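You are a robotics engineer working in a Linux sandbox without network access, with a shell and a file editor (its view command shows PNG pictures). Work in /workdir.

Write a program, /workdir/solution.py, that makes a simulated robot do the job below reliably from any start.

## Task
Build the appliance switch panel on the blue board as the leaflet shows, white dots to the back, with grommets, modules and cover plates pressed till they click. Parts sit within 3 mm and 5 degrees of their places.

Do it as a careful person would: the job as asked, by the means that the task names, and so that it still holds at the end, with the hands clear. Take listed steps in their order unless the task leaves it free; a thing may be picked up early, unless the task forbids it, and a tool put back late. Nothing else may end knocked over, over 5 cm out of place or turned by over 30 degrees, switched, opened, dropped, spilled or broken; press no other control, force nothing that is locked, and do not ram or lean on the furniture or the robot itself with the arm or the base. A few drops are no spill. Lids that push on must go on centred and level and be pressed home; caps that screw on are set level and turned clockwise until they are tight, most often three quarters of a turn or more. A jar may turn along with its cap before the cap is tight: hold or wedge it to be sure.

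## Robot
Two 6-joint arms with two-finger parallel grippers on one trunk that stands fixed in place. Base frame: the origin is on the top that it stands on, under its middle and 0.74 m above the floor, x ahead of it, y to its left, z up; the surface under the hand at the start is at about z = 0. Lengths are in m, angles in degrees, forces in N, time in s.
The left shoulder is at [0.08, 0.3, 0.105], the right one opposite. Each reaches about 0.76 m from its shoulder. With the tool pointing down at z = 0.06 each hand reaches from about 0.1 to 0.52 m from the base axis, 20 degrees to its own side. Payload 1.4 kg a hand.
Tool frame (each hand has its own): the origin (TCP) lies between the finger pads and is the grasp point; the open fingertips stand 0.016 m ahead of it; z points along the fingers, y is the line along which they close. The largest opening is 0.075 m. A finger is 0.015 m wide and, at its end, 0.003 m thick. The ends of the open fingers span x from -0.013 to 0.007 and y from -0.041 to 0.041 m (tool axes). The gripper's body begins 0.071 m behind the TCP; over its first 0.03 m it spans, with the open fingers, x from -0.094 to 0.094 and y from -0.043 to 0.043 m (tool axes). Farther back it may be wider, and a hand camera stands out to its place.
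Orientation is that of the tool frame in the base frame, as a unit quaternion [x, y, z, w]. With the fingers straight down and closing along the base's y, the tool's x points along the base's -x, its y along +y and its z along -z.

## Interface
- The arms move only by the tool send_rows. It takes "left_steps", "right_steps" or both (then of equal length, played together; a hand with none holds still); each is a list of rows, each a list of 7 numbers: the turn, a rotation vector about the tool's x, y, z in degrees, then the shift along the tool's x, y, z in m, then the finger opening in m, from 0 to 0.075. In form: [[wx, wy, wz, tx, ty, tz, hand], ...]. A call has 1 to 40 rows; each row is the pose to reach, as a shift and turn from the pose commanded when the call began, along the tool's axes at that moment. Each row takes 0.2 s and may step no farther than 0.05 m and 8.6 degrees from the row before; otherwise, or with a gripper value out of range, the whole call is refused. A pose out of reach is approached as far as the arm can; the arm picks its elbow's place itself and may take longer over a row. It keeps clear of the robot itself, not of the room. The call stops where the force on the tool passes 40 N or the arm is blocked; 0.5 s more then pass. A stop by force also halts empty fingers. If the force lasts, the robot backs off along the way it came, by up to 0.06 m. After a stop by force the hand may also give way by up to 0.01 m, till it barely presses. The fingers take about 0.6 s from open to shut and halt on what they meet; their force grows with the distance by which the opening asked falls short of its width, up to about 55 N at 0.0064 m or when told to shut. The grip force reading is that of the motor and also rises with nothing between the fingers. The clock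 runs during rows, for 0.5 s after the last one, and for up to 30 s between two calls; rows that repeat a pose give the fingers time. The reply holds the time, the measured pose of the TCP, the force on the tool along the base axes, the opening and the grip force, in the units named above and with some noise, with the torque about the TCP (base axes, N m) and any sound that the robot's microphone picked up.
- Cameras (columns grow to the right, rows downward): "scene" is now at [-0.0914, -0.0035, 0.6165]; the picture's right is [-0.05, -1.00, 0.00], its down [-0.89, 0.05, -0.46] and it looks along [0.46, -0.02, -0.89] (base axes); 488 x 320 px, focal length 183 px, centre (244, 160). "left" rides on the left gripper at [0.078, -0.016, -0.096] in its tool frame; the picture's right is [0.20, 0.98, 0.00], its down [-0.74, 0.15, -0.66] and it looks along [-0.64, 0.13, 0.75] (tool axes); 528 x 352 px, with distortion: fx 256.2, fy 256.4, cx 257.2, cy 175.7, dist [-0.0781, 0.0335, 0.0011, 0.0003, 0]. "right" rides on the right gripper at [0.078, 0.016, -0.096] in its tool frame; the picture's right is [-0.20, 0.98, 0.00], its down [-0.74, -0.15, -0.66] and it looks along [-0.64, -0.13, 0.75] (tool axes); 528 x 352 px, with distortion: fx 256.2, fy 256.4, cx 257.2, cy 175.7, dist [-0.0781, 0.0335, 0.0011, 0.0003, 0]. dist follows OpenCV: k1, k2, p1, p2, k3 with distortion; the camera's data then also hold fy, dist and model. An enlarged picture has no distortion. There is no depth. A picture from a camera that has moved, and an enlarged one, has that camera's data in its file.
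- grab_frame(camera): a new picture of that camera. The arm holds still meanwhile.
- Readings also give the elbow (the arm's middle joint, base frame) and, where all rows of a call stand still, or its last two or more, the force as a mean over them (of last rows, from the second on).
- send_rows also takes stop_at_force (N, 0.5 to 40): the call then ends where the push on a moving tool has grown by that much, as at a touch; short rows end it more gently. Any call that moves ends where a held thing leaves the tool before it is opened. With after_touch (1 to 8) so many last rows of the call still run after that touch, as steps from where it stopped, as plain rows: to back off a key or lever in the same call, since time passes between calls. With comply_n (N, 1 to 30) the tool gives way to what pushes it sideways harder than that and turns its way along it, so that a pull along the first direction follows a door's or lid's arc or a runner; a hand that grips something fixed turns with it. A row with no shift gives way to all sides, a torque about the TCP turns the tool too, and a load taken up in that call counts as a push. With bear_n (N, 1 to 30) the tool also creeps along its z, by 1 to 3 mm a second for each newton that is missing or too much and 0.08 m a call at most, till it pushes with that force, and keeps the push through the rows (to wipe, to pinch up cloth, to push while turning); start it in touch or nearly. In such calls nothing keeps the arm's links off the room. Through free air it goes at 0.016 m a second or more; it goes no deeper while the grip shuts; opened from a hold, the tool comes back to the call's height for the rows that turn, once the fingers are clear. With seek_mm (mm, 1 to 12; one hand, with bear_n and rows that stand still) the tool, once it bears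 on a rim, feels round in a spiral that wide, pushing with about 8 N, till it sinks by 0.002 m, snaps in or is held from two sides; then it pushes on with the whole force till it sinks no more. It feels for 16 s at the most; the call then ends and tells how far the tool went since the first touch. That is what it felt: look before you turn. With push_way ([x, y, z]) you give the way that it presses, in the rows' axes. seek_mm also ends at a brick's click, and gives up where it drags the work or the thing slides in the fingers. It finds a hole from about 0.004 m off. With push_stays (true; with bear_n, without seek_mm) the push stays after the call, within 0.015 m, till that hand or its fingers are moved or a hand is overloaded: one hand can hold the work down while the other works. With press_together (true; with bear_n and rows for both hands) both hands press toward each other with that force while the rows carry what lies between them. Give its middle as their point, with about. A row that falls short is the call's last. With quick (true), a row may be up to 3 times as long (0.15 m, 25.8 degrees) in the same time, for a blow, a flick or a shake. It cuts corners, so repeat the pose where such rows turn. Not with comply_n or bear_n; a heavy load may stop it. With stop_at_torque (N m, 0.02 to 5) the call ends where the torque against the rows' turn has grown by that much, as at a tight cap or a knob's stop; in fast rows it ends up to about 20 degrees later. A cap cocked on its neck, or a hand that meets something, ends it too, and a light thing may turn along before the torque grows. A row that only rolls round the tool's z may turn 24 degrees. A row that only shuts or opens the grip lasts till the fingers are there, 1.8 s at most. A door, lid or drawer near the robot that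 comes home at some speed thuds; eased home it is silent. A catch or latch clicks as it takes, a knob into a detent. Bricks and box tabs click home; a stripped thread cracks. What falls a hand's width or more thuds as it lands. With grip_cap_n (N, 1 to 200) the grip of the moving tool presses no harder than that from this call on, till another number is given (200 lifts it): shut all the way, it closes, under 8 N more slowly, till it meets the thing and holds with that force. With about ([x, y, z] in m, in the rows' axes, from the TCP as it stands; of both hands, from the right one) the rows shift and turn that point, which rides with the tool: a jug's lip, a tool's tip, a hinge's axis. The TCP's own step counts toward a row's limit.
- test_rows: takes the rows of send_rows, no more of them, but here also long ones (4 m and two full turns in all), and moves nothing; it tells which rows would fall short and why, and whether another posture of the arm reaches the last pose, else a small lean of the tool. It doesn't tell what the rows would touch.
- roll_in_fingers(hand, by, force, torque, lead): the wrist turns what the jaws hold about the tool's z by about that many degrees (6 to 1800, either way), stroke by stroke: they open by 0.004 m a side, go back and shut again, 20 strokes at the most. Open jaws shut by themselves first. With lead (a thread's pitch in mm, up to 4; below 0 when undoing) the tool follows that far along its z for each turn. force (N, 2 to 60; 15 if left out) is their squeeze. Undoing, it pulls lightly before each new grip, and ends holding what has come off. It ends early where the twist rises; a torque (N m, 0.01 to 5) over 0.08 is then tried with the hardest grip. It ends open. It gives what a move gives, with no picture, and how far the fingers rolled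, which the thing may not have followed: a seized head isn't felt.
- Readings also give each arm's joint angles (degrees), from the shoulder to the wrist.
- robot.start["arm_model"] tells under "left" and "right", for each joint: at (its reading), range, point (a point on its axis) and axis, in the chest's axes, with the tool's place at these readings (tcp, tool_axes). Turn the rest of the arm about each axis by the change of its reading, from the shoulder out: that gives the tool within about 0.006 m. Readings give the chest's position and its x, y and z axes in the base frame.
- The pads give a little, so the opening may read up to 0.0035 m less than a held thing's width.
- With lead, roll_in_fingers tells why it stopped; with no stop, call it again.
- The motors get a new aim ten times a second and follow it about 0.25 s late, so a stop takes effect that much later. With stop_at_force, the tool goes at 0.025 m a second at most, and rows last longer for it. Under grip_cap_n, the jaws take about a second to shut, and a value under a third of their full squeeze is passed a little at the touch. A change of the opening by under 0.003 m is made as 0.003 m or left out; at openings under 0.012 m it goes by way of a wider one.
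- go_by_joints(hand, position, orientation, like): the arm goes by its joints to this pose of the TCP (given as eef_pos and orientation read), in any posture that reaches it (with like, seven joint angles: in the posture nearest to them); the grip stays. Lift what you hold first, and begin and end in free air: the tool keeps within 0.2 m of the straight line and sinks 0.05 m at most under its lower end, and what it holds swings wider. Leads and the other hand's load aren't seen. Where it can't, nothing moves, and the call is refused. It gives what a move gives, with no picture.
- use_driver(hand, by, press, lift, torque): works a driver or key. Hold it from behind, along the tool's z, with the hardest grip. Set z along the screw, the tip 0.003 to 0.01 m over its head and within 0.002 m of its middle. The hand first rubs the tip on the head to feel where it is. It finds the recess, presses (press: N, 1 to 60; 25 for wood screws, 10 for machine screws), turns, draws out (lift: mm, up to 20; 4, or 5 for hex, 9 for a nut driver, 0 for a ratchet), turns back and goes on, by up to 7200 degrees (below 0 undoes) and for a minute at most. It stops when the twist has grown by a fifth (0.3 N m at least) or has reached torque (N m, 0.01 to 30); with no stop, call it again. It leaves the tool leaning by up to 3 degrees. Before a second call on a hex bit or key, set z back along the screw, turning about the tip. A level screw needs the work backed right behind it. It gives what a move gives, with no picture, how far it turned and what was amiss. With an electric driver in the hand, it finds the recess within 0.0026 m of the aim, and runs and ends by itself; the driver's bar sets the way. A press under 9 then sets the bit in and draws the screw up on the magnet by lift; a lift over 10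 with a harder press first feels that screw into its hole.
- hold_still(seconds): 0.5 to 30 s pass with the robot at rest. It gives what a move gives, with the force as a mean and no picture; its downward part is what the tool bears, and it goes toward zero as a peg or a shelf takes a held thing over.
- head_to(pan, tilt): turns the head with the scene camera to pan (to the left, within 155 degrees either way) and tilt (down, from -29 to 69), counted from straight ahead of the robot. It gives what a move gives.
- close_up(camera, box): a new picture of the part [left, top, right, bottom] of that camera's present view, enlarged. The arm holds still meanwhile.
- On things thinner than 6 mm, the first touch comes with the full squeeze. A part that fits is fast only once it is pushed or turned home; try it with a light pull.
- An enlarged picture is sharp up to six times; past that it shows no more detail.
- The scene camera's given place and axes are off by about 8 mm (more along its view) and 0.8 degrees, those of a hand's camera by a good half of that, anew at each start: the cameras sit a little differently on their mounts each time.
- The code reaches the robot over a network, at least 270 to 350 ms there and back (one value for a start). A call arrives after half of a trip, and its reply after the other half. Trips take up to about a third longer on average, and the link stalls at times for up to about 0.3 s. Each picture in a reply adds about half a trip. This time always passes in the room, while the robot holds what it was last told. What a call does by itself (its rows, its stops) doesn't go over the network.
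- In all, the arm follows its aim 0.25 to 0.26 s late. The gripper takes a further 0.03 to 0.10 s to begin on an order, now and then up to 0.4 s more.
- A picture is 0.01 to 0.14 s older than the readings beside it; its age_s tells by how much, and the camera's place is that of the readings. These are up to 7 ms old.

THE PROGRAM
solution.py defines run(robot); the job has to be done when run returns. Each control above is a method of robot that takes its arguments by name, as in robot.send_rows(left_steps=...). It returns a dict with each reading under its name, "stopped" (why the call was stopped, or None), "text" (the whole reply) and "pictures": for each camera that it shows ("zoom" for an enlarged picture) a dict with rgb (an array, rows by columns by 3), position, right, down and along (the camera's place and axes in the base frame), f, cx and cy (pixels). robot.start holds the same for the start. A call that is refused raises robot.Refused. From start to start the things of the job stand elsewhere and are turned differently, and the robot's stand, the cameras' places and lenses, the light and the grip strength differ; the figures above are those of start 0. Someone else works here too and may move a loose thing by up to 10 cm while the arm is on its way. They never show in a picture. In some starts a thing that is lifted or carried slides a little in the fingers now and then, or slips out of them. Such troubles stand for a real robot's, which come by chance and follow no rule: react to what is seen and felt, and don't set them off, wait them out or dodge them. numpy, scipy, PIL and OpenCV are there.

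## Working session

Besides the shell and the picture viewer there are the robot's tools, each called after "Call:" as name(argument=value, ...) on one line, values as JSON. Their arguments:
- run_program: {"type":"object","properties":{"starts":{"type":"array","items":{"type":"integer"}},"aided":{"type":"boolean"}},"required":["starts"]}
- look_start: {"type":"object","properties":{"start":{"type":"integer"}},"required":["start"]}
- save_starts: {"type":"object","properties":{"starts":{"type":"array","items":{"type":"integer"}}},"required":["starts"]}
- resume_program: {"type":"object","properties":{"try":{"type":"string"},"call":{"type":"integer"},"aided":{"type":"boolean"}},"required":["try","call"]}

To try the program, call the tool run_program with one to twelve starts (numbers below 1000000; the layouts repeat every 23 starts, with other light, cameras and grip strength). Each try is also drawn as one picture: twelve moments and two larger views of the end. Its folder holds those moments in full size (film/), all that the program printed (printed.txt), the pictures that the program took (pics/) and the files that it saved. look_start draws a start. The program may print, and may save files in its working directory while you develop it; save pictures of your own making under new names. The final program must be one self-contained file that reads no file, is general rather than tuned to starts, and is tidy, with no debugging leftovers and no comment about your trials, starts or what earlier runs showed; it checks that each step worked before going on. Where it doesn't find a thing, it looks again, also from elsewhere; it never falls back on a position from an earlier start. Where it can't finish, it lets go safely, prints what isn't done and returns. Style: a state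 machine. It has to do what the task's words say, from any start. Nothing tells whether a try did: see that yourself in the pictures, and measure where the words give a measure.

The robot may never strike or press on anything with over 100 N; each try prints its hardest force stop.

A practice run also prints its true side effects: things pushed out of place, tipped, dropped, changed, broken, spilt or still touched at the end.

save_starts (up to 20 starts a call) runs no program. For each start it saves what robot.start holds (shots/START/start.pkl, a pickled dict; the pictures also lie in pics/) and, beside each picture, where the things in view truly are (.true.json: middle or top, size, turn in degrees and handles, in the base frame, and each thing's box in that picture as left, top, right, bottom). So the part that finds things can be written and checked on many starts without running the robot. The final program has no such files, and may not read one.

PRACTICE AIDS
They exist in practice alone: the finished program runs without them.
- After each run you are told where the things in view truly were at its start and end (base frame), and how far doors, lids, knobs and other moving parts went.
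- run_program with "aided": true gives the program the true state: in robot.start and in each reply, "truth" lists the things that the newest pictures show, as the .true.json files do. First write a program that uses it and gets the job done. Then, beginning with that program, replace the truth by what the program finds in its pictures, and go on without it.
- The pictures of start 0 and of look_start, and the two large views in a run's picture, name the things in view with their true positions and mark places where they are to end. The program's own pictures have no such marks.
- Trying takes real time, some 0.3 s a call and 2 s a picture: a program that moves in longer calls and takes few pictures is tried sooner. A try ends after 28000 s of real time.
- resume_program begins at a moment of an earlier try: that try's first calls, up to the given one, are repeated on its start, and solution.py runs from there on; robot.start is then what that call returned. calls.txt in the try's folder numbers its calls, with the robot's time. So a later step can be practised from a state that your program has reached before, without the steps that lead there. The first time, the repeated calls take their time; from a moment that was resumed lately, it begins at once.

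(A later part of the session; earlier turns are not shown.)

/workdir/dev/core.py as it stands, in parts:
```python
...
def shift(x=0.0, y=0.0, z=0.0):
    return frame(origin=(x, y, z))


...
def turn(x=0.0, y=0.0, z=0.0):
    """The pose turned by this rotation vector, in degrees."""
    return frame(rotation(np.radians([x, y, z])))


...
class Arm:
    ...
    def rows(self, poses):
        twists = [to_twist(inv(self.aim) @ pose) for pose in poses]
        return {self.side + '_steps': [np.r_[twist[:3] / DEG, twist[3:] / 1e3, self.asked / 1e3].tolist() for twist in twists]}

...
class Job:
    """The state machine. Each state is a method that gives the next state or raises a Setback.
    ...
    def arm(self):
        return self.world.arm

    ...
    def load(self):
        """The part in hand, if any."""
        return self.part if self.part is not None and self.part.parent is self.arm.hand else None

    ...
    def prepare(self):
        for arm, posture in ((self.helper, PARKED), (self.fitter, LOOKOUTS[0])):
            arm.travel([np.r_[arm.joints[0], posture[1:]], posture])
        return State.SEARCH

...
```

```bash
cd /workdir && cat src/70_planner.py
```

```text
# ---------------------------------------------------------------- planner

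# hold: the tool's pose in the part's axes; width: of the part there; opening: of the fingers before and after.
Grip = namedtuple('Grip', 'hold width opening')
# goal: the part's pose on the board, or on the table if it is only put down for a better hold.
Plan = namedtuple('Plan', 'grip goal on_board')
HOVER = 22.0            # how high over its hold the hand takes its last look
LEANS = (0, 6, 12, 18, 24, 30, 36, -10, -20, -30)
POST = Shape().solid(circle(84, 0), circle(84, 700))
ARM_FOOT = Shape().solid(circle(84, 0), circle(84, 130))


def hold(kind, side, lean, along=0.0):
    """The tool's pose in a part's axes. At side 0 the camera is on its right; the hand leans that way."""
    tips = shift(along, 0, kind.grip + 6 * abs(np.sin(lean * DEG)))
    return tips @ turn(z=side) @ turn(x=180) @ turn(y=-lean) @ shift(z=-FINGERTIP)


def holds(kind, easy):
    """The ways to hold a part of this kind, with its width between the fingers, the best first."""
    sides = range(0, 360, 30) if kind is GROMMET else (0, 180, 270, 90) if kind.shape.small else (0, 180)
    ways = itertools.product(sides, LEANS[:2] if easy else LEANS, (0,) if easy or kind.shape.small else (0, 25, 50))
    ways = sorted(ways, key=lambda way: abs(way[1]) + 0.6 * way[2] + 20 * (way[0] % 180 == 90))
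    return [(hold(kind, side, lean, along), kind.waist[0 if side % 180 == 90 else 1]) for side, lean, along in ways]


def outline(shape, z):
    """Points all round a shape, at this height."""
    corners = rectangle(*2 * shape.extent, z)
    return np.concatenate([np.linspace(corners[i - 1], corners[i], 10) for i in range(4)])


def backed(tool, distance):
    return tool @ shift(z=-distance)


class Planner:
    """Chooses holds and routes that the arm can reach and that keep clear of things."""

    def __init__(self, arm, world):
        self.arm, self.world = arm, world

    def obstacles(self, but=None):
        fixed = [(POST, np.eye(4)), (ARM_FOOT, shift(*self.arm.linkage.base))]
        things = [(thing.kind.shape, thing.pose) for thing in self.world.things if thing.seen and thing is not but]
        return [(shape, inv(pose)) for shape, pose in fixed + things]

    @staticmethod
    def clearance(pose, spheres, obstacles, floor=-3):
        points, radii = apply(pose, spheres[:, :3]), spheres[:, 3]
        gap = (points[:, 2] - radii).min() - floor
        for shape, back in obstacles:
            local = apply(back, points)
            near = (np.abs(local[:, :2]).max(1) - radii < shape.extent.max() + 20)
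            if near.any():
                gap = min(gap, (shape.distance(local[near]) - radii[near]).min())
        return gap

    def reaches(self, tool, before, opening, obstacles, room):
        """Whether the hand can come straight to this pose from the one before, with this much room."""
        if any(self.arm.linkage.solve(pose, margin=4) is None for pose in (before, tool)):
            return False
        spheres = hand_spheres(opening, self.arm.camera.offset)
        return all(self.clearance(tool + share * (before - tool), spheres, obstacles) > room for share in np.linspace(0, 1.5, 6))

    def takes(self, kind, pose, obstacles, easy=False):
        """The grips with which a part can be taken from this pose; the easy ones are upright and have room."""
        for room, spare in ((3, 12), (1.2, 7), (0.2, 4))[:1 if easy else 3]:
            for grasp, width in holds(kind, easy):
                if self.reaches(pose @ grasp, backed(pose @ grasp, HOVER), width + spare, obstacles, room):
                    yield Grip(grasp, width, width + spare)

    def fitting(self, kind, grips, seat, obstacles):
        """A plan that puts a part home with one of these grips, or None."""
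        seats = [seat @ turn(z=yaw) for yaw in range(0, 360, 30)] if kind is GROMMET else [seat]
        for grip in grips:
            if -grip.hold[2, 2] > np.cos(21 * DEG) and apply(grip.hold, TIPS)[2] < kind.grip + 4:
                for goal in sorted(seats, key=lambda goal: abs(heading(goal @ grip.hold))):
                    tool = self.world.board.pose @ goal @ grip.hold
                    if self.reaches(tool, raised(tool, kind.entry - kind.seat + 6), grip.width + 3, obstacles, 0.2):
                        return Plan(grip, goal, True)
        return None

    def free_places(self, part, obstacles):
        """Poses on the table with room round them, the nearest first."""
        rim = np.insert(outline(part.kind.shape, 15), 3, 0, axis=1)
        spots = [part.pose[:2, 3]] + [np.array([x, y]) for x in range(180, 470, 30) for y in range(-480, 130, 30)]
        for x, y in sorted(spots, key=lambda spot: norm(spot - part.pose[:2, 3])):
            for yaw in (-90, -65, -115):
                pose = shift(x, y) @ turn(z=yaw)
                if self.clearance(pose, rim, obstacles) > 12:
                    yield pose

    def resting(self, grips, places, obstacles):
        """A plan that puts a part down at one of these places with one of these grips, or None."""
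        for grip, pose in itertools.product(grips, places):
            if self.reaches(pose @ grip.hold, raised(pose @ grip.hold, 10), grip.opening, obstacles, 1.2):
                return Plan(grip, pose, False)
        return None

    def plan(self, part, grips, seat, fitter):
        """Puts a part home with one of these grips, or else down where the fitter's planner finds it easy."""
        kind, obstacles = part.kind, self.obstacles(part)
        grips, spare = itertools.tee(grips)
        plan = self.fitting(kind, grips, seat, obstacles) if self.arm is fitter.arm and part.found else None
        grips = list(itertools.islice(spare, 8)) if plan is None else []
        if grips:
            places = (pose for pose in self.free_places(part, obstacles)
                      if fitter.fitting(kind, fitter.takes(kind, pose, obstacles, easy=True), seat, obstacles))
            plan = self.resting(grips, itertools.islice(places, 30), obstacles)
        return plan

    def route(self, goal, load=None):
        """Joint readings that lead up, across and down to this pose of the hand, or to these readings."""
        arm, linkage = self.arm, self.arm.linkage
        spheres, obstacles = hand_spheres(max(arm.opening, arm.asked), arm.camera.offset), self.obstacles(load)
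        if load is not None:
            rim = apply(load.offset, outline(load.kind.shape, 0))
            spheres = np.r_[spheres, np.c_[rim, np.zeros(len(rim))]]
        rises = np.arange(0, 161, 16)
        ups = [arm.joints] + [linkage.solve_leaning(raised(arm.hand.pose, rise)) for rise in rises[1:]]
        downs = [goal] if goal.ndim == 1 else [linkage.solve_leaning(raised(goal, rise)) for rise in rises]
        ups, downs = (list(itertools.takewhile(lambda joints: joints is not None, leg)) for leg in (ups, downs))
        for i, j in sorted(itertools.product(range(len(ups)), range(len(downs))), key=lambda pair: norm(pair)):
            count = int(np.abs(ups[i] - downs[j]).max() / (2.5 * DEG)) + 3
            across = np.linspace(ups[i], downs[j], count)
            across = across[np.argsort(np.arange(-1, count - 1) * 0.618 % 1)]
            if all(self.clearance(linkage.truly(joints)[0], spheres, obstacles, floor=30) > 14 for joints in across):
                return ups[1:i + 1] + downs[j::-1]
        raise Setback('there is no free way')
```

```bash
cd /workdir && cat src/80_job.py
```

```text
# ---------------------------------------------------------------- job

# Joint readings, in degrees, from which the hand camera looks down on the table.
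LOOKOUTS = np.radians([(0, -10, 100, 70, 60, 90), (30, -10, 100, 70, 60, 90), (30, 15, 65, 80, 60, 90),
                       (-15, 5, 80, 78, 60, 90), (-40, -10, 100, 70, 60, 90), (-65, -20, 105, 80, 60, 90),
                       (-15, -25, 110, 85, 120, -90), (15, 5, 80, 78, 120, -90)])
PARKED = np.radians((-50, -30, 110, 75, 90, 0))
TRIES = 12              # for each step of the leaflet
PRESSES = (6, 10, 14, 18, 22, 26, 30, 34, 37)       # N
DITHER = ((0, 0), (0, 0.7), (0, -0.7), (0.7, 0), (-0.7, 0))     # of the aim, after a part has jammed
IN_HAND, SLID, SEATED = spread(1.5, 2, 1.2, 1), spread(7, 4, 4, 4), spread(0.4, 0.7, 0.6, 0.4)
ROUGH, FINE, LINED_UP = spread(1.5, 1.5, 1.5, 4), spread(1, 1, 1, 0.8), spread(0.6, 0.6, 0.6, 1.8)
AS_PLANNED, HOME = spread(3, 4, 3, 1.8), spread(3.5, 3.5, 2.2, 1.8)


class State(Enum):
    PREPARE = auto()
    SEARCH = auto()
    CHOOSE = auto()
    SWAP = auto()
    APPROACH = auto()
    GRASP = auto()
    CARRY = auto()
    SET_DOWN = auto()
    ALIGN = auto()
    INSERT = auto()
    PRESS = auto()
    RELEASE = auto()
    CHECK = auto()
    RECOVER = auto()
    GIVE_UP = auto()
    FINISH = auto()
    END = auto()


AFTER_SETBACK = {State.GIVE_UP: State.FINISH, State.FINISH: State.END}      # all other states go on to RECOVER


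class Job:
    """The state machine. Each state is a method that gives the next state or raises a Setback.

    The right arm, the fitter, builds the panel; the left one hands on what is out of its reach.
    """

    def __init__(self, robot):
        self.robot, self.belief = robot, Belief()
        self.fitter, self.helper = (Arm(robot, side, self.belief) for side in ('right', 'left'))
        self.world = World(self.belief, self.fitter)
        self.board = self.world.board
        self.fitted = []        # the parts of the steps that are done
        self.part = self.plan = None
        self.tries = self.jams = 0

    def run(self, state=State.PREPARE):
        while state is not State.END:
            try:
                state = getattr(self, state.name.lower())()
            except (Setback, self.robot.Refused) as setback:
                print(f'{state.name}: {setback}')
                state = AFTER_SETBACK.get(state, State.RECOVER)
        for step in LEAFLET[len(self.fitted):]:
            print(f'Not done: the {step.colour} {step.kind.name} in the {"back" if step.y == BACK else "front"} box.')

    # What the states share.

    @property
    def arm(self):
        return self.world.arm

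    @property
    def other_arm(self):
        return self.helper if self.arm is self.fitter else self.fitter

    @property
    def planner(self):
        return Planner(self.arm, self.world)

    @property
    def step(self):
        return LEAFLET[len(self.fitted)]

    @property
    def load(self):
        """The part in hand, if any."""
        return self.part if self.part is not None and self.part.parent is self.arm.hand else None

    @property
    def present_grip(self):
        return self.plan.grip._replace(hold=inv(self.part.offset))

    @property
    def held_as_planned(self):
        return within(off(self.present_grip.hold, self.plan.grip.hold), AS_PLANNED)

    @property
    def clicked(self):
        return self.arm.sounds[-1:] in (['snap'], ['click'])

    @property
    def host(self):
        """What the part of this step fits into, and that thing's own seat on the board."""
        step = self.step
        for done, part in reversed(list(zip(LEAFLET, self.fitted))):
            if done.y == step.y and (done.kind is YOKE or step.kind is CARRIER and done.kind is FUSE and done.x == step.x):
                return part, seat_of(done)
        return self.board, np.eye(4)

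    @property
    def target(self):
        """Where the part in hand is to end."""
        host, seat = self.host
        return host.pose @ inv(seat) @ self.plan.goal if self.plan.on_board else self.plan.goal

    def hand_at(self, height):
        """The hand's pose that holds the part this high over its target."""
        place = raised(self.target, height) @ shift(*DITHER[self.jams % len(DITHER)])
        return self.arm.attainable(place @ inv(self.part.offset))

    def go(self, goal):
        self.arm.travel(self.planner.route(goal, self.load), pace=35 if self.load is None else 20)

    def rise(self, height):
        return self.arm.reach(self.arm.attainable(raised(self.arm.hand.pose, height)), ROUGH)

    def lookouts(self, things):
        """The lookouts, those first that face where these things were last seen."""
        def aside(lookout):
            back = inv(self.arm.linkage.truly(lookout)[0] @ self.arm.camera.offset)
            rays = [apply(back, thing.pose[:3, 3]) for thing in things if thing.seen]
            return min((-ray[2] / norm(ray) for ray in rays), default=0)
        return sorted(LOOKOUTS + np.radians([4, 3, -2, -2, 0, 6]) * np.sin(2 * self.tries), key=aside)

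    def survey(self, lookout):
        self.go(lookout)
        if self.load is None:
            if not self.arm.calibrated:
                self.arm.calibrate()
            if self.arm.asked > 0:
                self.arm.grip(0)
        self.world.discover()

    def watch(self):
        """Looks at the part and at its place, and gives its twist from there."""
        part, world, host = self.part, self.world, self.host[0]
        around = apply(self.target, rectangle(*2 * part.kind.shape.extent + 40, part.kind.entry - part.kind.seat))
        view = self.arm.snap(np.r_[part.corners, around])
        world.confirm(view, self.board)
        if host is not self.board:
            world.track(view, host, SEATED)
        world.confirm(view, part, SLID)
        return off(part.pose, self.target)

    # The states.

    def prepare(self):
        for arm, posture in ((self.helper, PARKED), (self.fitter, LOOKOUTS[0])):
            arm.travel([np.r_[arm.joints[0], posture[1:]], posture])
        return State.SEARCH

    def search(self):
        """Looks from one place after another till nothing is missing."""
        for lookout in self.lookouts(self.world.missing()):
            if all(thing is self.load for thing in self.world.missing()):
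                break
            self.survey(lookout)
        return State.CHOOSE

    def choose(self):
        """Picks the part for the next step, the arm, the grip and where to take it."""
        if len(self.fitted) == len(LEAFLET):
            return State.FINISH
        self.tries += 1
        if self.tries > TRIES:
            return State.GIVE_UP
        if not self.board.found:
            raise Setback('the board is not to be found')
        step, fitter = self.step, Planner(self.fitter, self.world)
        if self.load is not None:
            plan = self.planner.plan(self.part, [self.present_grip], seat_of(step), fitter)
            if plan is None:
                raise Setback(f'there is no place for the {self.part}')
            self.plan = plan
            return State.CARRY
        parts = [thing for thing in self.world.things if thing.found and thing not in self.fitted
                 and thing.kind is step.kind and thing.colour == step.colour]
        parts = [part for part in parts if part.parent is self.board] or parts
        for arm in (self.arm, self.other_arm):
            planner = Planner(arm, self.world)
            for part in sorted(parts, key=lambda part: norm(part.pose[:3, 3] - arm.linkage.base)):
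                grips = planner.takes(part.kind, part.pose, planner.obstacles(part))
                plan = planner.plan(part, grips, seat_of(step), fitter)
                if plan is not None:
                    self.part, self.plan = part, plan
                    return State.APPROACH if arm is self.arm else State.SWAP
        raise Setback(f'no {step.colour} {step.kind.name} is in reach')

    def swap(self):
        """Parks one arm and brings out the other."""
        self.go(PARKED)
        self.world.arm = self.other_arm
        self.survey(self.lookouts([self.part])[0])
        return State.SEARCH

    def approach(self):
        """Brings the open fingers round the part, looking at it on the way."""
        arm, part, grip = self.arm, self.part, self.plan.grip
        planned = part.pose
        arm.asked = grip.opening
        self.go(backed(planned @ grip.hold, HOVER + 20))
        for distance, limits in ((HOVER, ROUGH), (0, FINE), (0, FINE)):
            self.world.confirm(arm.snap(part.corners), part)
            if not within(off(part.pose, planned), spread(8, 8, 10, 10)):
                return State.CHOOSE
            if not arm.reach(backed(part.pose @ grip.hold, distance), limits):
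                raise Setback(f'the fingers meet something at the {part}')
        return State.GRASP

    def grasp(self):
        """Shuts the fingers, lifts the part a little and sees how it is held."""
        arm, part, grip = self.arm, self.part, self.plan.grip
        arm.grip(0, grip_cap_n=25 if part.kind is GROMMET else 200)
        if not -5 < arm.opening - grip.width < 7:
            arm.grip(grip.opening)
            raise Setback(f'the fingers have missed the {part}')
        offset = inv(arm.hand.pose) @ part.pose
        part.attach(arm.hand, shift(y=-offset[1, 3]) @ offset, IN_HAND)
        if not self.rise(10):
            raise Setback(f'the {part} does not come up')
        self.world.confirm(arm.snap(part.corners), part, SLID)
        return State.CARRY if self.held_as_planned else State.CHOOSE

    def carry(self):
        kind = self.part.kind
        self.go(self.hand_at(kind.hover - kind.seat if self.plan.on_board else 15))
        return State.ALIGN if self.plan.on_board else State.SET_DOWN

    def set_down(self):
        """Lowers the part on to the table and lets go of it."""
        arm, part = self.arm, self.part
        part.found = self.world.look(part, SLID)
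        for height in (6, -1):
            if not arm.reach(self.hand_at(height), LINED_UP, pace=3):
                break
        arm.push()
        arm.grip(self.plan.grip.opening)
        part.put_down(spread(0.2, 3, 2, 0.3))
        arm.reach(arm.attainable(backed(arm.hand.pose, HOVER)), ROUGH)
        return State.SEARCH if arm is self.fitter else State.SWAP

    def align(self):
        """Lines the part up, by sight, just over where it starts to fit."""
        kind = self.part.kind
        entry = kind.entry - kind.seat
        self.belief.loosen(self.board.slot, spread(0.05, 0.3, 0.7, 0.1))
        self.belief.loosen(self.part.slot, IN_HAND / 4)
        self.arm.sounds.clear()
        self.watch()
        for height, limits in ((entry + 12, ROUGH), (entry + 4, LINED_UP)):
            for _ in range(3):
                if not self.held_as_planned:
                    return State.CHOOSE
                if not self.arm.reach(self.hand_at(height), limits, pace=4):
                    raise Setback(f'the {self.part} does not get over its place')
                self.watch()
                if within(off(self.arm.hand.pose, self.hand_at(height)), 1.4 * limits):
                    break
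        return State.INSERT

    def insert(self):
        """Lowers the part into its place till it rests there."""
        kind = self.part.kind
        entry = kind.entry - kind.seat
        for height in np.linspace(entry - 3, 0.5, int(entry / 8) + 2):
            if not self.arm.reach(self.hand_at(height), spread(1.2, 1.2, 1, 2), pace=2):
                break
        self.arm.push(3, self.part.pose[:3, 3])
        if not within(self.watch(), spread(5, 5, 2.5, 4.5)):
            self.jams += 1
            raise Setback(f'the {self.part} has jammed')
        return State.PRESS if kind.clicks else State.RELEASE

    def press(self):
        """Presses harder and harder till the part clicks."""
        for force in PRESSES:
            if self.clicked or not self.arm.push(force, self.part.pose[:3, 3]):
                break
        return State.RELEASE

    def release(self):
        arm, part = self.arm, self.part
        place = inv(self.board.pose) @ part.pose
        arm.push()
        arm.grip(max(arm.opening + 1, self.plan.grip.width) + 4)
        part.attach(self.board, place, 2 * SEATED)
        self.belief.loosen(arm.hand.slot, JOLTED)
        self.rise(max(BOX_RIM - part.kind.seat, 0) + 14)
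        return State.CHECK

    def check(self):
        """Sees that the part has stayed home. If not, it counts as loose and is taken again."""
        part = self.part
        if within(self.watch(), HOME) and (self.clicked or not part.kind.clicks):
            self.fitted.append(part)
            self.tries = self.jams = 0
        else:
            print(f'CHECK: the {part} is not home')
        return State.CHOOSE

    def recover(self):
        """Lets up and finds out whether the part is still in hand."""
        self.tries += 1
        if self.tries > TRIES:
            return State.GIVE_UP
        self.arm.push()
        if self.load is not None and self.arm.opening < 0.6 * self.plan.grip.width:
            print(f'RECOVER: the {self.part} has slipped out')
            self.part.put_down(ON_TABLE)
            self.part.found = False
        return State.SWAP if self.arm is self.helper and self.load is None else State.SEARCH

    def give_up(self):
        """Puts down what is in hand."""
        if self.load is not None:
            planner, obstacles = self.planner, self.planner.obstacles(self.part)
            self.plan = planner.resting([self.present_grip], planner.free_places(self.part, obstacles), obstacles) or self.plan
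            self.carry()
            self.set_down()
        return State.FINISH

    def finish(self):
        self.go(PARKED)
        return State.END


def seat_of(step):
    return shift(step.x, step.y, step.kind.seat)


def run(robot):
    Job(robot).run()
```

```bash
cd /workdir && ls dev runs && cat dev/build.py dev/rec.py dev/opt.py dev/trace.py dev/dbg.py dev/brief.py dev/lay.py dev/common.py 2>/dev/null | head -400
```

```text
dev:
D4.pkl
__pycache__
ba.py
ba2.py
ba3.py
brief.py
build.py
cal1.py
cal4.pkl
cal5.py
cal5_011_start1.pkl
cal5_011_start13.pkl
cal5_011_start4.pkl
cal6.py
core.py
db.py
db2.py
db3.py
dbg.py
e1.py
e2.py
e3.py
e4.py
fing.py
fr1.py
kin0.py
lay.py
leaf.py
leaf2.py
lg.py
mod0.py
mot0.py
mot1.py
opt.py
ov.py
rec.py
sh.py
show.py
stiff.py
sup.py
t1.py
t10.py
t2.py
t3.py
t4.py
t5.py
t6.py
t7.py
t8.py
t9.py
trace.py
truth.py
vis0.py

runs:
002_start1
003_start0
004_start19
005_start0
006_start0
007_start0
008_start0
009_start0
010_start0
011_start1
011_start13
011_start4
011_start9
012_start0
012_start4
013_start0
014_start0
015_start0
016_start2
016_start3
016_start5
016_start6
016_start7
016_start8
017_start2
017_start3
018_start3
018_start5
018_start7
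019_start7
020_start7
021_start7
022_start0
022_start1
022_start13
022_start5
"""build.py [extra dev files...]: concatenates src/*.py (+ extras) into solution.py; always writes dev/core.py"""
import sys,glob
core='\n\n'.join(open(f).read() for f in sorted(glob.glob('/workdir/src/*.py')))
open('/workdir/dev/core.py','w').write(core)
open('/workdir/solution.py','w').write(core+''.join('\n\n'+open('/workdir/dev/'+f).read() for f in sys.argv[1:]))
import pickle as _pk, time as _time, sys as _sys, io as _io, zlib as _zl, base64 as _b64
np.set_printoptions(precision=2,suppress=True,linewidth=200)
_U=np.r_[[1/DEG]*3,[1]*3]
_FITS=[]; _REC=[]
def _name(shape):
    for k in KINDS+(STAND,):
        if k.shape is shape: return k.name
    return float(2*abs(shape.corners[0,1]))
_vi,_vm=View.__init__,View.match
def _init(s,p):
    _vi(s,p); s.index=len(_REC[0].log)-1 if _REC else -1
def _match(s,shape,pose,cov,scene):
    r=_vm(s,shape,pose,cov,scene); f=_sys._getframe(1)
    _FITS.append(dict(i=s.index,by=f.f_code.co_name+'<'+f.f_back.f_code.co_name,shape=_name(shape),pose=pose,cov=cov,scene=[(_name(a),b) for a,b in scene],r=tuple(r)))
    return r
View.__init__,View.match=_init,_match
def _slim(r): return {**r,'pictures':{c:{a:b for a,b in p.items() if a!='rgb'} for c,p in (r.get('pictures') or {}).items()}}
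class Rec:
    """records every call"""
    def __init__(s,robot): s._r=robot; s.start=robot.start; s.log=[]; s.Refused=robot.Refused; s.tag=''; _REC[:]=[s]; _FITS.clear(); s.chk={}
    def __getattr__(s,n):
        def f(**k):
            r=getattr(s._r,n)(**k); s.log.append((n,k,_slim(r),s.tag))
            ex=[x for x in r.get('text','').split('\n') if x and not x.startswith(('left_','right_','chest','head','clock','left joints','right joints','stops so far'))]
            if ex and n not in('close_up','grab_frame','test_rows'): print('   >>',len(s.log)-1,' | '.join(ex)[:300])
            return r
        return f
    def save(s): _pk.dump((s.start,s.log),open('log.pkl','wb')); _pk.dump(_FITS,open('fits.pkl','wb')); _pk.dump(s.chk,open('chk.pkl','wb'))
def _dump(J):
    """the job's state, with classes, kinds and the robot by name"""
    G=globals(); names={id(v):k for k,v in G.items() if isinstance(v,(Kind,type,Shape)) and not k.startswith('_') and (not isinstance(v,type) or v.__module__==Job.__module__)}
    class P(_pk.Pickler):
        def persistent_id(s,o):
            if o is J.robot: return 'robot'
            if isinstance(o,View): return ('view',o.focal,tuple(o.centre),tuple(o.size))
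            return names.get(id(o))
    b=_io.BytesIO(); keep=[a.reply for a in(J.fitter,J.helper)]
    for a in(J.fitter,J.helper): a.reply={k:v for k,v in a.reply.items() if k not in('pictures','truth','arm_model')}
    P(b).dump({k:v for k,v in J.__dict__.items() if not callable(v) or k=='robot'})
    J.fitter.reply,J.helper.reply=keep
    return _zl.compress(b.getvalue(),1)
def _load(data,robot):
    class Un(_pk.Unpickler):
        def persistent_load(s,p):
            if p=='robot': return robot
            if isinstance(p,tuple):
                v=View.__new__(View); v.focal,v.centre,v.size=p[1],np.array(p[2]),np.array(p[3]); return v
            return globals()[p]
    J=Job.__new__(Job); J.__dict__.update(Un(_io.BytesIO(_zl.decompress(data))).load()); return J
def kind_of(n):
    for k,w in((BOARD,'mounting board'),(YOKE,'grid yoke'),(SWITCH,'switch module'),(CARRIER,'fuse carrier'),(FUSE,'fuse module'),(BLANK,'blank module'),(GROMMET,'cable grommet'),(COVER,'brass cover')):
        if w in n: return k
_STOP=17
_STOP=globals().get('_STOP',17); _RESUME=globals().get('_RESUME')
def _trace(J,robot):
    for st in State:
        n=st.name.lower()
        if hasattr(J,n):
            def w(f=getattr(J,n),n=n):
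                robot.tag=n
                if n=='choose' and len(J.fitted)>=_STOP: return State.FINISH
                if n in('choose','recover','search'): robot.chk[len(robot.log),n]=_dump(J)
                x=''
                if n=='approach': g=J.plan.grip; x='%s at %s side %d lean %d%s%s'%(J.part,J.part.pose[:3,3].round(),heading(g.hold),np.degrees(np.arccos(-g.hold[2,2])),'' if J.plan.on_board else ' RELAY','' if J.arm is J.fitter else ' LEFT')
                if n=='carry': x='open %.1f in hand %s'%(J.arm.opening,off(J.present_grip.hold,J.plan.grip.hold)*_U)
                if n=='release': x='F %s'%J.arm.reply['right_contact_force']
                print('[%d t%.0f] %s %s'%(len(robot.log),J.arm.reply['clock'],n,x))
                r=f()
                if n=='search': print('   missing',[str(t) for t in J.world.missing()])
                return r
            setattr(J,n,w)
    def watch(f=J.watch):
        e=f(); s=[x['r'][3] for x in _FITS if x['i']==len(robot.log)-1][::2]
        print('     %d'%(len(robot.log)-1),e*_U,'F',np.array(J.arm.reply['right_contact_force']),np.array(s)); return e
    J.watch=watch
def run(robot):
    robot=Rec(robot)
    try:
        if _RESUME: J=_load(_b64.b85decode(_RESUME[1]),robot); state=State[_RESUME[0].upper()]
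        else: J=Job(robot); state=State.PREPARE
        _trace(J,robot); J.run(state); print('fitted',len(J.fitted),'calls',len(robot.log),'\n'+'.'*1500)
    finally: robot.save()
import sys,pickle,time; sys.path.insert(0,'/workdir/dev')
from core import *
from sh import load,mont,rundir
np.set_printoptions(precision=2,suppress=True,linewidth=200)
U=np.r_[[1/DEG]*3,[1]*3]
def draw(view,items,scene=(),k=2,im=None):
    if im is None: im=cv2.resize((255*(view.rgb/255.)**.7).astype(np.uint8),None,fx=k,fy=k,interpolation=cv2.INTER_CUBIC)
    for sh,T in items:
        P,_,_=view.samples(sh,T,[s for s in scene if s[1] is not T])
        for x,y in np.round((view.project(P)+.5)*k-.5).astype(int): im[y,x]=(255,0,255); im[y,x+1]=(0,255,0); im[y+1,x]=(255,0,255); im[y+1,x+1]=(0,255,0)
    return im
class Fake:
    def __init__(s,run): s.start,s.log=load(run); s.i=0
    def __getattr__(s,n):
        def f(**k):
            while s.log[s.i][0]!=n: s.i+=1
            s.i+=1; s.last=s.log[s.i-1][2]; return s.last
        return f
import glob
KN={k.name:k for k in KINDS+(STAND,)}
def shape_of(n): return KN[n].shape if isinstance(n,str) else hand_shape(round(n,1))
def fits(d):
    d=rundir(d); L=load(d.split('/')[-1])[1]; F=pickle.load(open(d+'/fits.pkl','rb')); V={}
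    for f in F:
        f['pic']=list(L[f['i']][2]['pictures'].values())[0]; f['r']=Match(*f['r']); f['sc']=[(shape_of(a),b) for a,b in f['scene']]; f['run']=d.split('/')[-1]
    return F
def job(run,i=None):
    """the job's state at the last checkpoint up to call i"""
    import core
    G=core.__dict__
    if '_load' not in G: exec(open('/workdir/dev/rec.py').read().replace('View.__init__,View.match=_init,_match',''),G)
    C=pickle.load(open(rundir(run)+'/chk.pkl','rb')); key=[k for k in C if i is None or k[0]<=i][-1]
    class R: Refused=KeyError
    return G['_load'](C[key],R())
"""brief.py run [from to]: compact trace"""
import sys,glob,re
from sh import rundir
d=rundir(sys.argv[1]); out=''; a,b=(map(int,sys.argv[2:4]) if len(sys.argv)>2 else (0,99999)); i=0; prev=''
for l in open(d+'/printed.txt'):
    l=l.rstrip(); m=re.match(r'\[(\d+) t\d+\] (\w+) *(.*)',l); w=re.match(r' +(\d+) \[(.*?)\]',l)
    if m: i=int(m[1])
    if not a<=i<=b or l.startswith(('....','Not done')) or 'missing []' in l: continue
    if m:
        if m[2]=='approach': out+='\n%d %s'%(i,m[3].replace(' side 0','').replace(' lean 0',''))
        elif m[2]=='carry':
            v=[float(x) for x in re.findall(r'-?[\d.]+',m[3])]; out+=' c(o%.0f x%.1f z%.1f r%.0f)'%(v[0],v[4],v[6],max(map(abs,v[1:4])))
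        elif m[2]=='release': out+=' F%.0f'%float(re.findall(r'-?[\d.]+',m[3])[-1])
        elif m[2] not in('choose','grasp','press','check'): out+=' %d:%s'%(i,m[2][:3])
        prev=m[2]
    elif w:
        v=[float(x) for x in w[2].split()]
        out+='.' if prev=='align' else ' (%.1f %.1f %.1f)'%tuple(v[3:])
    elif 'heard' in l and '|' not in l: out+=' '+l.split('heard:')[1].strip().upper()
    else: out+=' <'+re.sub(r' +',' ',l.replace('right hand out of reach, approached as far as the arm can','OOR').replace('; the commanded pose is now the measured one','')).strip()[:130]+'>'
print(re.sub(r' +',' ',out))
from dbg import *
import json
from truth import kind_of
def layout(n):
    st=pickle.load(open(f'/workdir/shots/{n}/start.pkl','rb')); th={}
    for f in glob.glob(f'/workdir/shots/{n}/pics/*.true.json'):
        for t in json.load(open(f))['things']:
            k=kind_of(t['name'])
            if k: th[t['name'],tuple(t['centre'][:2])]=(k,t['name'].split()[0],shift(t['centre'][0]*1e3,t['centre'][1]*1e3)@turn(z=t['yaw']))
    class R: start=st
    J=Job(R); W=J.world
    for k,c,T in th.values():
        t=[t for t in W.missing(k) if t.colour==c or len(k.colours)==1][0]; t.attach(None,T,np.zeros(6)); t.seen=t.found=True
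    W.stand.attach(None,shift(W.board.pose[0,3]+225,W.board.pose[1,3]-20)@turn(z=-90),np.zeros(6)); W.stand.seen=W.stand.found=True
    return J
def descr(G):
    return 's%d l%d a%d'%(round(heading(G))%360,round(np.arctan2(-G[:3,2]@np.r_[G[:2,0]/norm(G[:2,0]),0],-G[2,2])/DEG),round(apply(G,TIPS)[0]))
if __name__=='__main__':
  for n in map(int,sys.argv[1:]):
    J=layout(n); W=J.world; out=[]; t0=time.time()
    for s in LEAFLET:
        C=[t for t in W.things if t not in J.fitted and t.kind is s.kind and t.colour==s.colour]; o=s.kind.name[:2]+':'; J.tries=0; J.part=C[0]
        if not any(t.found for t in C): C[0].attach(W.board,seat_of(s),np.zeros(6)); C[0].seen=C[0].found=True; J.fitted.append(C[0]); continue
        for _ in range(4):
            try: st=J.choose()
            except Setback as e: o+='NONE%s'%[np.r_[t.pose[:2,3],heading(t.pose)].round() for t in C if t.found]; J.part=[t for t in C if t.found][0]; break
            p=J.plan
            if p.on_board: o+=descr(p.grip.hold); break
            o+='%s(%s %dmm %d°) '%('L' if st is State.SWAP else 'R',descr(p.grip.hold),*apart(J.part.pose,p.goal)); J.part.attach(None,p.goal,np.zeros(6))
        out.append(o); J.part.attach(W.board,seat_of(s),np.zeros(6)); J.fitted.append(J.part)
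    print(n,'%.0fs'%(time.time()-t0),' | '.join(x for x in out if not x.endswith(':s0 l0 a0')).replace(' a0','').replace('s0 ',''),flush=True)
```

```bash
cd /workdir && python3 -c "
import pickle
s=pickle.load(open('shots/0/start.pkl','rb'))
import pprint
pprint.pprint(s['arm_model']['right'], width=160)
print(s['chest position'])
"; ls runs/022_start1; cat runs/022_start1/printed.txt | tail -60 | cut -c1-260 | grep -v '^\.*$'
```

```text
{'at': [0.39, 26.66, 0.0, 73.61, 81.81, 89.73, 0.37],
 'axis': [[0.0, 0.0, 1.0],
          [-0.0068, 1.0, 0.0],
          [0.0, 0.0, 0.0],
          [-0.0068, 1.0, 0.0],
          [-0.0068, 1.0, 0.0],
          [-0.9993, -0.0068, 0.0362],
          [-0.0362, 0.0045, -0.9993]],
 'point': [[0.06, -0.3, -0.0409],
           [0.08, -0.2998, 0.0],
           [0.08, -0.2998, 0.0],
           [0.1984, -0.299, 0.236],
           [0.4502, -0.2973, 0.2514],
           [0.487, -0.2971, 0.176],
           [0.4463, -0.2972, 0.1421]],
 'range': [[-148.0, 173.0], [-88.0, 118.0], [0.0, 0.0], [2.0, 175.0], [-88.0, 88.0], [2.0, 178.0], [-118.0, 118.0]],
 'slides': [False, False, False, False, False, False, False],
 'tcp': [0.3975, -0.2966, 0.0128],
 'tool_axes': [[-0.9993, -0.0003, 0.0362], [-0.0001, 1.0, 0.0045], [-0.0362, 0.0045, -0.9993]]}
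[-0.0002, -0.0, 0.1051]
calls.txt
chk.pkl
film
film.png
fits.pkl
log.pkl
pics
printed.txt
solution.py
[557 t959] release F [0.5, -0.2, 2.4]
[560 t965] check 
     560 [ 0.2  -0.13 -0.51 -0.44  0.32 -0.16] F [ 0.   0.2 -1.1] [0.86 0.91 0.9 ]
[561 t965] choose 
[561 t965] approach red carrier at [ 151. -282.    0.] side -90 lean 0
   >> 561 right hand out of reach, approached as far as the arm can: row 17 (row 17: the arm would meet the robot's body; short by 0.017 m and 0.0 degrees)
APPROACH: the arm was stopped on its way (None)
[562 t971] recover 
[563 t973] search 
   missing []
[563 t973] choose 
[563 t973] approach red carrier at [ 151. -282.    0.] side -90 lean 0
   >> 565 right hand out of reach, approached as far as the arm can: row 1 (row 1: the arm would meet the robot's body; short by 0.004 m and 0.0 degrees)
APPROACH: the fingers meet something at the red carrier
[566 t977] recover 
[567 t978] search 
   missing []
[567 t978] choose 
[567 t978] approach red carrier at [ 151. -282.    0.] side -90 lean 0
   >> 569 right hand out of reach, approached as far as the arm can: row 4 (row 4: the arm would meet the robot's body; short by 0.008 m and 0.0 degrees)
APPROACH: the fingers meet something at the red carrier
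[570 t983] recover 
[571 t984] search 
   missing []
[571 t984] choose 
[571 t984] approach red carrier at [ 151. -282.    0.] side -90 lean 0
[577 t992] grasp 
[580 t997] carry open 17.9 in hand [ 0.12  0.54  0.39  0.28 -0.05  0.1 ]
   >> 580 right hand out of reach, approached as far as the arm can: row 1 (row 1: the arm would meet the robot's body; short by 0.014 m and 0.0 degrees)
CARRY: the arm was stopped on its way (None)
[581 t1000] recover 
[582 t1001] search 
   missing []
[582 t1001] choose 
[582 t1001] carry open 17.9 in hand [0. 0. 0. 0. 0. 0.]
   >> 582 right hand out of reach, approached as far as the arm can: row 1 (row 1: the arm would meet the robot's body; short by 0.016 m and 0.0 degrees)
CARRY: the arm was stopped on its way (None)
[583 t1003] recover 
[584 t1004] search 
   missing []
[584 t1004] choose 
[584 t1004] carry open 17.9 in hand [0. 0. 0. 0. 0. 0.]
   >> 584 right hand out of reach, approached as far as the arm can: row 1 (row 1: the arm would meet the robot's body; short by 0.016 m and 0.0 degrees)
CARRY: the arm was stopped on its way (None)
[585 t1007] recover 
[586 t1008] search 
   missing []
[586 t1008] choose 
[586 t1008] give_up 
[586 t1008] carry open 17.9 in hand [0. 0. 0. 0. 0. 0.]
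   >> 586 right hand out of reach, approached as far as the arm can: row 1 (row 1: the arm would meet the robot's body; short by 0.016 m and 0.0 degrees)
GIVE_UP: the arm was stopped on its way (None)
[587 t1012] finish 
   >> 587 right hand out of reach, approached as far as the arm can: row 1 (row 1: the arm would meet the robot's body; short by 0.016 m and 0.0 degrees)
FINISH: the arm was stopped on its way (None)
Not done: the red carrier in the front box.
Not done: the brass cover in the back box.
Not done: the brass cover in the front box.
fitted 14 calls 588 
```

```bash
cd /workdir && grep -l test_rows -r dev src_v1 runs/*/solution.py | head; grep -h "test_rows" -r runs/*/calls.txt | head -5; cat dev/sh.py | head -40; python3 - <<'E'
import json,glob,numpy as np
# radial distance of all parts from right base
out=[]
for n in range(20):
    th={}
    for f in glob.glob(f'/workdir/shots/{n}/pics/*.true.json'):
        for t in json.load(open(f))['things']:
            th[t['name'],tuple(t['centre'][:2])]=t
    r=sorted((round(np.hypot(t['centre'][0]*1e3-60,t['centre'][1]*1e3+300)),t['name'][:14],round(t['centre'][0]*1e3),round(t['centre'][1]*1e3),round(t['yaw'])) for t in th.values())
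    print(n,len(r),r[:2],r[-1])
E
```

```text
dev/rec.py
runs/005_start0/solution.py
runs/012_start0/solution.py
runs/012_start4/solution.py
runs/013_start0/solution.py
runs/014_start0/solution.py
runs/015_start0/solution.py
runs/016_start2/solution.py
runs/016_start3/solution.py
runs/016_start5/solution.py
44 47.1 s test_rows
"""sh.py run cols scale [tags or indices or a:b] -> pics/m.png"""
import sys,pickle,glob,numpy as np,cv2
from PIL import Image
def rundir(d): return sorted(glob.glob('/workdir/runs/*'))[-1] if d=='last' else sorted(glob.glob('/workdir/runs/'+(d.replace(':','_start') if ':' in d else d if '_' in d else d+'_*')))[-1]
class Lazy(dict):
    def __missing__(s,k):
        assert k=='rgb'; return np.array(Image.open(s['file']))[...,:3]
def load(d):
    d=rundir(d); st,L=pickle.load(open(d+'/log.pkl','rb')); Z=[r for n,k,r,t in L if n=='close_up']
    fs=sorted(glob.glob(d+'/pics/*zoom.png'),key=lambda f:int(f.split('/')[-1].split('_')[0]))
    for r,f in zip(Z[::-1],fs[::-1]): r['pictures']['zoom']=Lazy(r['pictures']['zoom'],file=f)
    return st,L
def mont(ims,cols,k=1,out='m'):
    w,h=int(528*k),int(352*k); M=np.zeros((h*((len(ims)+cols-1)//cols),w*cols,3),np.uint8)
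    for i,m in enumerate(ims): M[i//cols*h:][:h,i%cols*w:][:,:w]=cv2.resize(m,(w,h),interpolation=cv2.INTER_AREA if m.shape[1]>w else cv2.INTER_CUBIC)
    Image.fromarray(M).save(f'/workdir/pics/{out}.png')
if __name__=='__main__':
    st,L=load(sys.argv[1]); sel=sys.argv[4:]; ims=[]
    for i,(n,k,r,tag) in enumerate(L):
        if n=='close_up' and(tag in sel or str(i) in sel or any(':' in s and int(s.split(':')[0])<=i<int(s.split(':')[1]) for s in sel)):
            m=r['pictures']['zoom']['rgb'].copy(); cv2.putText(m,str(i),(4,22),0,.7,(255,0,255),2); ims.append(m)
    mont(ims,int(sys.argv[2]),float(sys.argv[3])); print(len(ims))
0 16 [(102, 'brown fuse car', 158, -270, -90), (134, 'black fuse car', 151, -201, -94)] (606, 'brass cover pl', 496, 121, -90)
1 16 [(87, 'red fuse carri', 145, -282, -113), (151, 'black fuse car', 144, -175, -111)] (615, 'brass cover pl', 512, 117, -88)
2 16 [(103, 'black fuse car', 155, -261, -54), (122, 'red fuse carri', 179, -326, -53)] (605, 'brass cover pl', 494, 122, -97)
3 16 [(158, 'red fuse carri', 217, -317, -113), (180, 'black fuse car', 175, -161, -104)] (581, 'brass cover pl', 488, 93, -85)
4 16 [(120, 'red fuse carri', 172, -343, -126), (134, 'black fuse car', 114, -177, -93)] (571, 'brass cover pl', 490, 75, -90)
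5 16 [(149, 'black fuse car', 142, -175, -86), (156, 'cable grommet', 125, -442, -82)] (596, 'brass cover pl', 518, 82, -109)
6 16 [(151, 'black fuse car', 148, -177, -105), (154, 'cable grommet', 204, -355, -117)] (590, 'brass cover pl', 478, 117, -93)
7 16 [(128, 'black fuse car', 126, -190, -98), (180, 'red fuse carri', 235, -341, -90)] (573, 'brass cover pl', 484, 85, -87)
8 16 [(99, 'black fuse car', 138, -239, -105), (248, 'green switch m', 307, -280, -78)] (571, 'brass cover pl', 490, 75, -90)
9 16 [(181, 'black fuse car', 240, -283, -85), (229, 'cable grommet', 192, -487, -92)] (609, 'brass cover pl', 537, 79, -92)
10 16 [(96, 'red fuse carri', 153, -276, -65), (147, 'black fuse car', 174, -207, -108)] (556, 'brass cover pl', 487, 56, -97)
11 16 [(116, 'black fuse car', 148, -224, -65), (198, 'cable grommet', 160, -471, -110)] (534, 'brass cover pl', 487, 21, -88)
12 16 [(103, 'black fuse car', 145, -241, -103), (176, 'cable grommet', 234, -327, -90)] (531, 'brass cover pl', 496, 3, -91)
13 16 [(150, 'black fuse car', 107, -158, -100), (151, 'cable grommet', 136, -431, -73)] (675, 'oak parquet bl', 370, 300, -90)
14 16 [(96, 'black fuse car', 134, -239, -64), (116, 'red fuse carri', 172, -331, -65)] (578, 'brass cover pl', 496, 80, -85)
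15 16 [(87, 'brown fuse car', 141, -267, -128), (131, 'black fuse car', 136, -193, -101)] (571, 'brass cover pl', 490, 75, -90)
16 16 [(110, 'black fuse car', 143, -228, -90), (111, 'red fuse carri', 171, -308, -106)] (599, 'brass cover pl', 484, 123, -93)
17 16 [(115, 'red fuse carri', 119, -201, -80), (119, 'yellow switch ', 179, -299, -119)] (609, 'brass cover pl', 487, 134, -91)
18 16 [(107, 'red fuse carri', 163, -272, -91), (135, 'black fuse car', 149, -198, -108)] (596, 'brass cover pl', 490, 112, -95)
19 16 [(200, 'black fuse car', 251, -358, -103), (213, 'grid yoke', 124, -97, -53)] (519, 'brass cover pl', 496, -18, -86)
```

```bash
cd /workdir && python3 - <<'E'
import pickle
st,L=pickle.load(open('runs/005_start0/log.pkl','rb'))
for x in L:
    if x[0]=='test_rows': print(x[1]); print({k:v for k,v in x[2].items() if k!='pictures'})
E
cat > dev/selfmap.py <<'E'
def run(robot):
    import pickle
    J=Job(robot); J.prepare(); arm=J.fitter; L=arm.linkage
    out=[]
    rng=np.random.default_rng(0)
    def tool(r,bearing,z,roll,lean=0):
        return shift(*L.base)@turn(z=bearing)@shift(r,0,z)@turn(z=roll)@turn(y=180)@turn(y=-lean)
    for bearing in (0,):
      for z in (10,25,50,80,110,140):
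        for roll in (-115,-105,-90,-75,-60,-45,-30,0,30,45,60,75,90,105,115):
            poses=[tool(260,bearing,100,-60),tool(260,bearing,100,roll/2),tool(260,bearing,z,roll)]+[tool(r,bearing,z,roll) for r in np.arange(200,20,-5)]
            try:
                r=robot.test_rows(**arm.rows(poses))
                out.append((bearing,z,roll,poses,r['text']))
            except robot.Refused as e: out.append((bearing,z,roll,poses,'REFUSED '+str(e)))
    pickle.dump(out,open('self.pkl','wb'))
    print(out[0][-1]); print({k:v for k,v in r.items() if k not in('text','pictures')})
E
python3 dev/build.py selfmap.py
```

```text
Traceback (most recent call last):
  File "<stdin>", line 2, in <module>
FileNotFoundError: [Errno 2] No such file or directory: 'runs/005_start0/log.pkl'
```

Call:
run_program(starts=[0])

```text
start 0: the program ran to its end; ended at 41 s after 92 calls; force stops 0; side effects: none; picture: runs/023_start0/film.png
truly, at the start (base frame, m): blue mounting board middle [0.323, -0.138, 0.033], turned -93.0 degrees; grid yoke middle [0.131, 0.005, 0.004], turned -109.0 degrees; grid yoke middle [0.287, 0.116, 0.004], turned -114.0 degrees; brown fuse carrier middle [0.158, -0.27, 0.011], turned -90.0 degrees; black fuse carrier middle [0.151, -0.201, 0.011], turned -94.0 degrees; red fuse carrier middle [0.227, -0.284, 0.011], turned -89.0 degrees; brass cover plate middle [0.406, 0.078, 0.008], turned -84.0 degrees; cable grommet middle [0.5, -0.19, 0.008], turned -88.0 degrees; brass cover plate middle [0.496, 0.121, 0.008], turned -90.0 degrees; red switch module middle [0.401, -0.344, 0.019], turned -95.0 degrees; green switch module middle [0.293, -0.283, 0.019], turned -110.0 degrees; blue switch module middle [0.475,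 -0.418, 0.019], turned -118.0 degrees; yellow switch module middle [0.286, -0.397, 0.019], turned -88.0 degrees; grey blank module middle [0.405, -0.278, 0.018], turned -84.0 degrees; white fuse module middle [0.336, -0.347, 0.018], turned -92.0 degrees; white fuse module middle [0.373, -0.428, 0.018], turned -101.0 degrees
truly, at the end (base frame, m): blue mounting board middle [0.323, -0.138, 0.033], turned -93.0 degrees; grid yoke middle [0.131, 0.005, 0.004], turned -109.0 degrees; grid yoke middle [0.287, 0.116, 0.004], turned -114.0 degrees; brown fuse carrier middle [0.158, -0.27, 0.011], turned -90.0 degrees; black fuse carrier middle [0.151, -0.201, 0.011], turned -94.0 degrees; red fuse carrier middle [0.227, -0.284, 0.011], turned -89.0 degrees; brass cover plate middle [0.406, 0.078, 0.008], turned -84.0 degrees; cable grommet middle [0.5, -0.19, 0.008], turned -88.0 degrees; brass cover plate middle [0.496, 0.121, 0.008], turned -90.0 degrees; red switch module middle [0.401, -0.344, 0.019], turned -95.0 degrees; green switch module middle [0.293, -0.283, 0.019], turned -110.0 degrees; blue switch module middle [0.475, -0.418, 0.019], turned -118.0 degrees; yellow switch module middle [0.286, -0.397, 0.019], turned -88.0 degrees; grey blank module middle [0.405, -0.278, 0.018], turned -84.0 degrees; white fuse module middle [0.336, -0.347, 0.018], turned -92.0 degrees; white fuse module middle [0.373, -0.428, 0.018], turned -101.0 degrees
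right hand would fall short: row 17, 18, 19, 20, 21, 22, 23, 24, 25, 26, 27, 28, 29, 30, 31, 32, 33, 34, 35, 36, 37, 38, 39 (row 17: the arm would meet the robot's body; short by 0.005 m and 0.0 degrees; no clear posture reaches the last pose from here)
{'stopped': None, 'right hand would fall short': 'row 3, 4, 5, 6, 7, 8, 9, 10, 11, 12, 13, 14, 15, 16, 17, 18, 19, 20, 21, 22, 23, 24, 25, 26, 27, 28, 29, 30, 31, 32, 33, 34, 35, 36, 37, 38, 39 (row 3: joint 6 at its end (1 is at the shoulder); short by 0.014 m and 110.0 degrees; no clear posture reaches the last pose from here)'}
```

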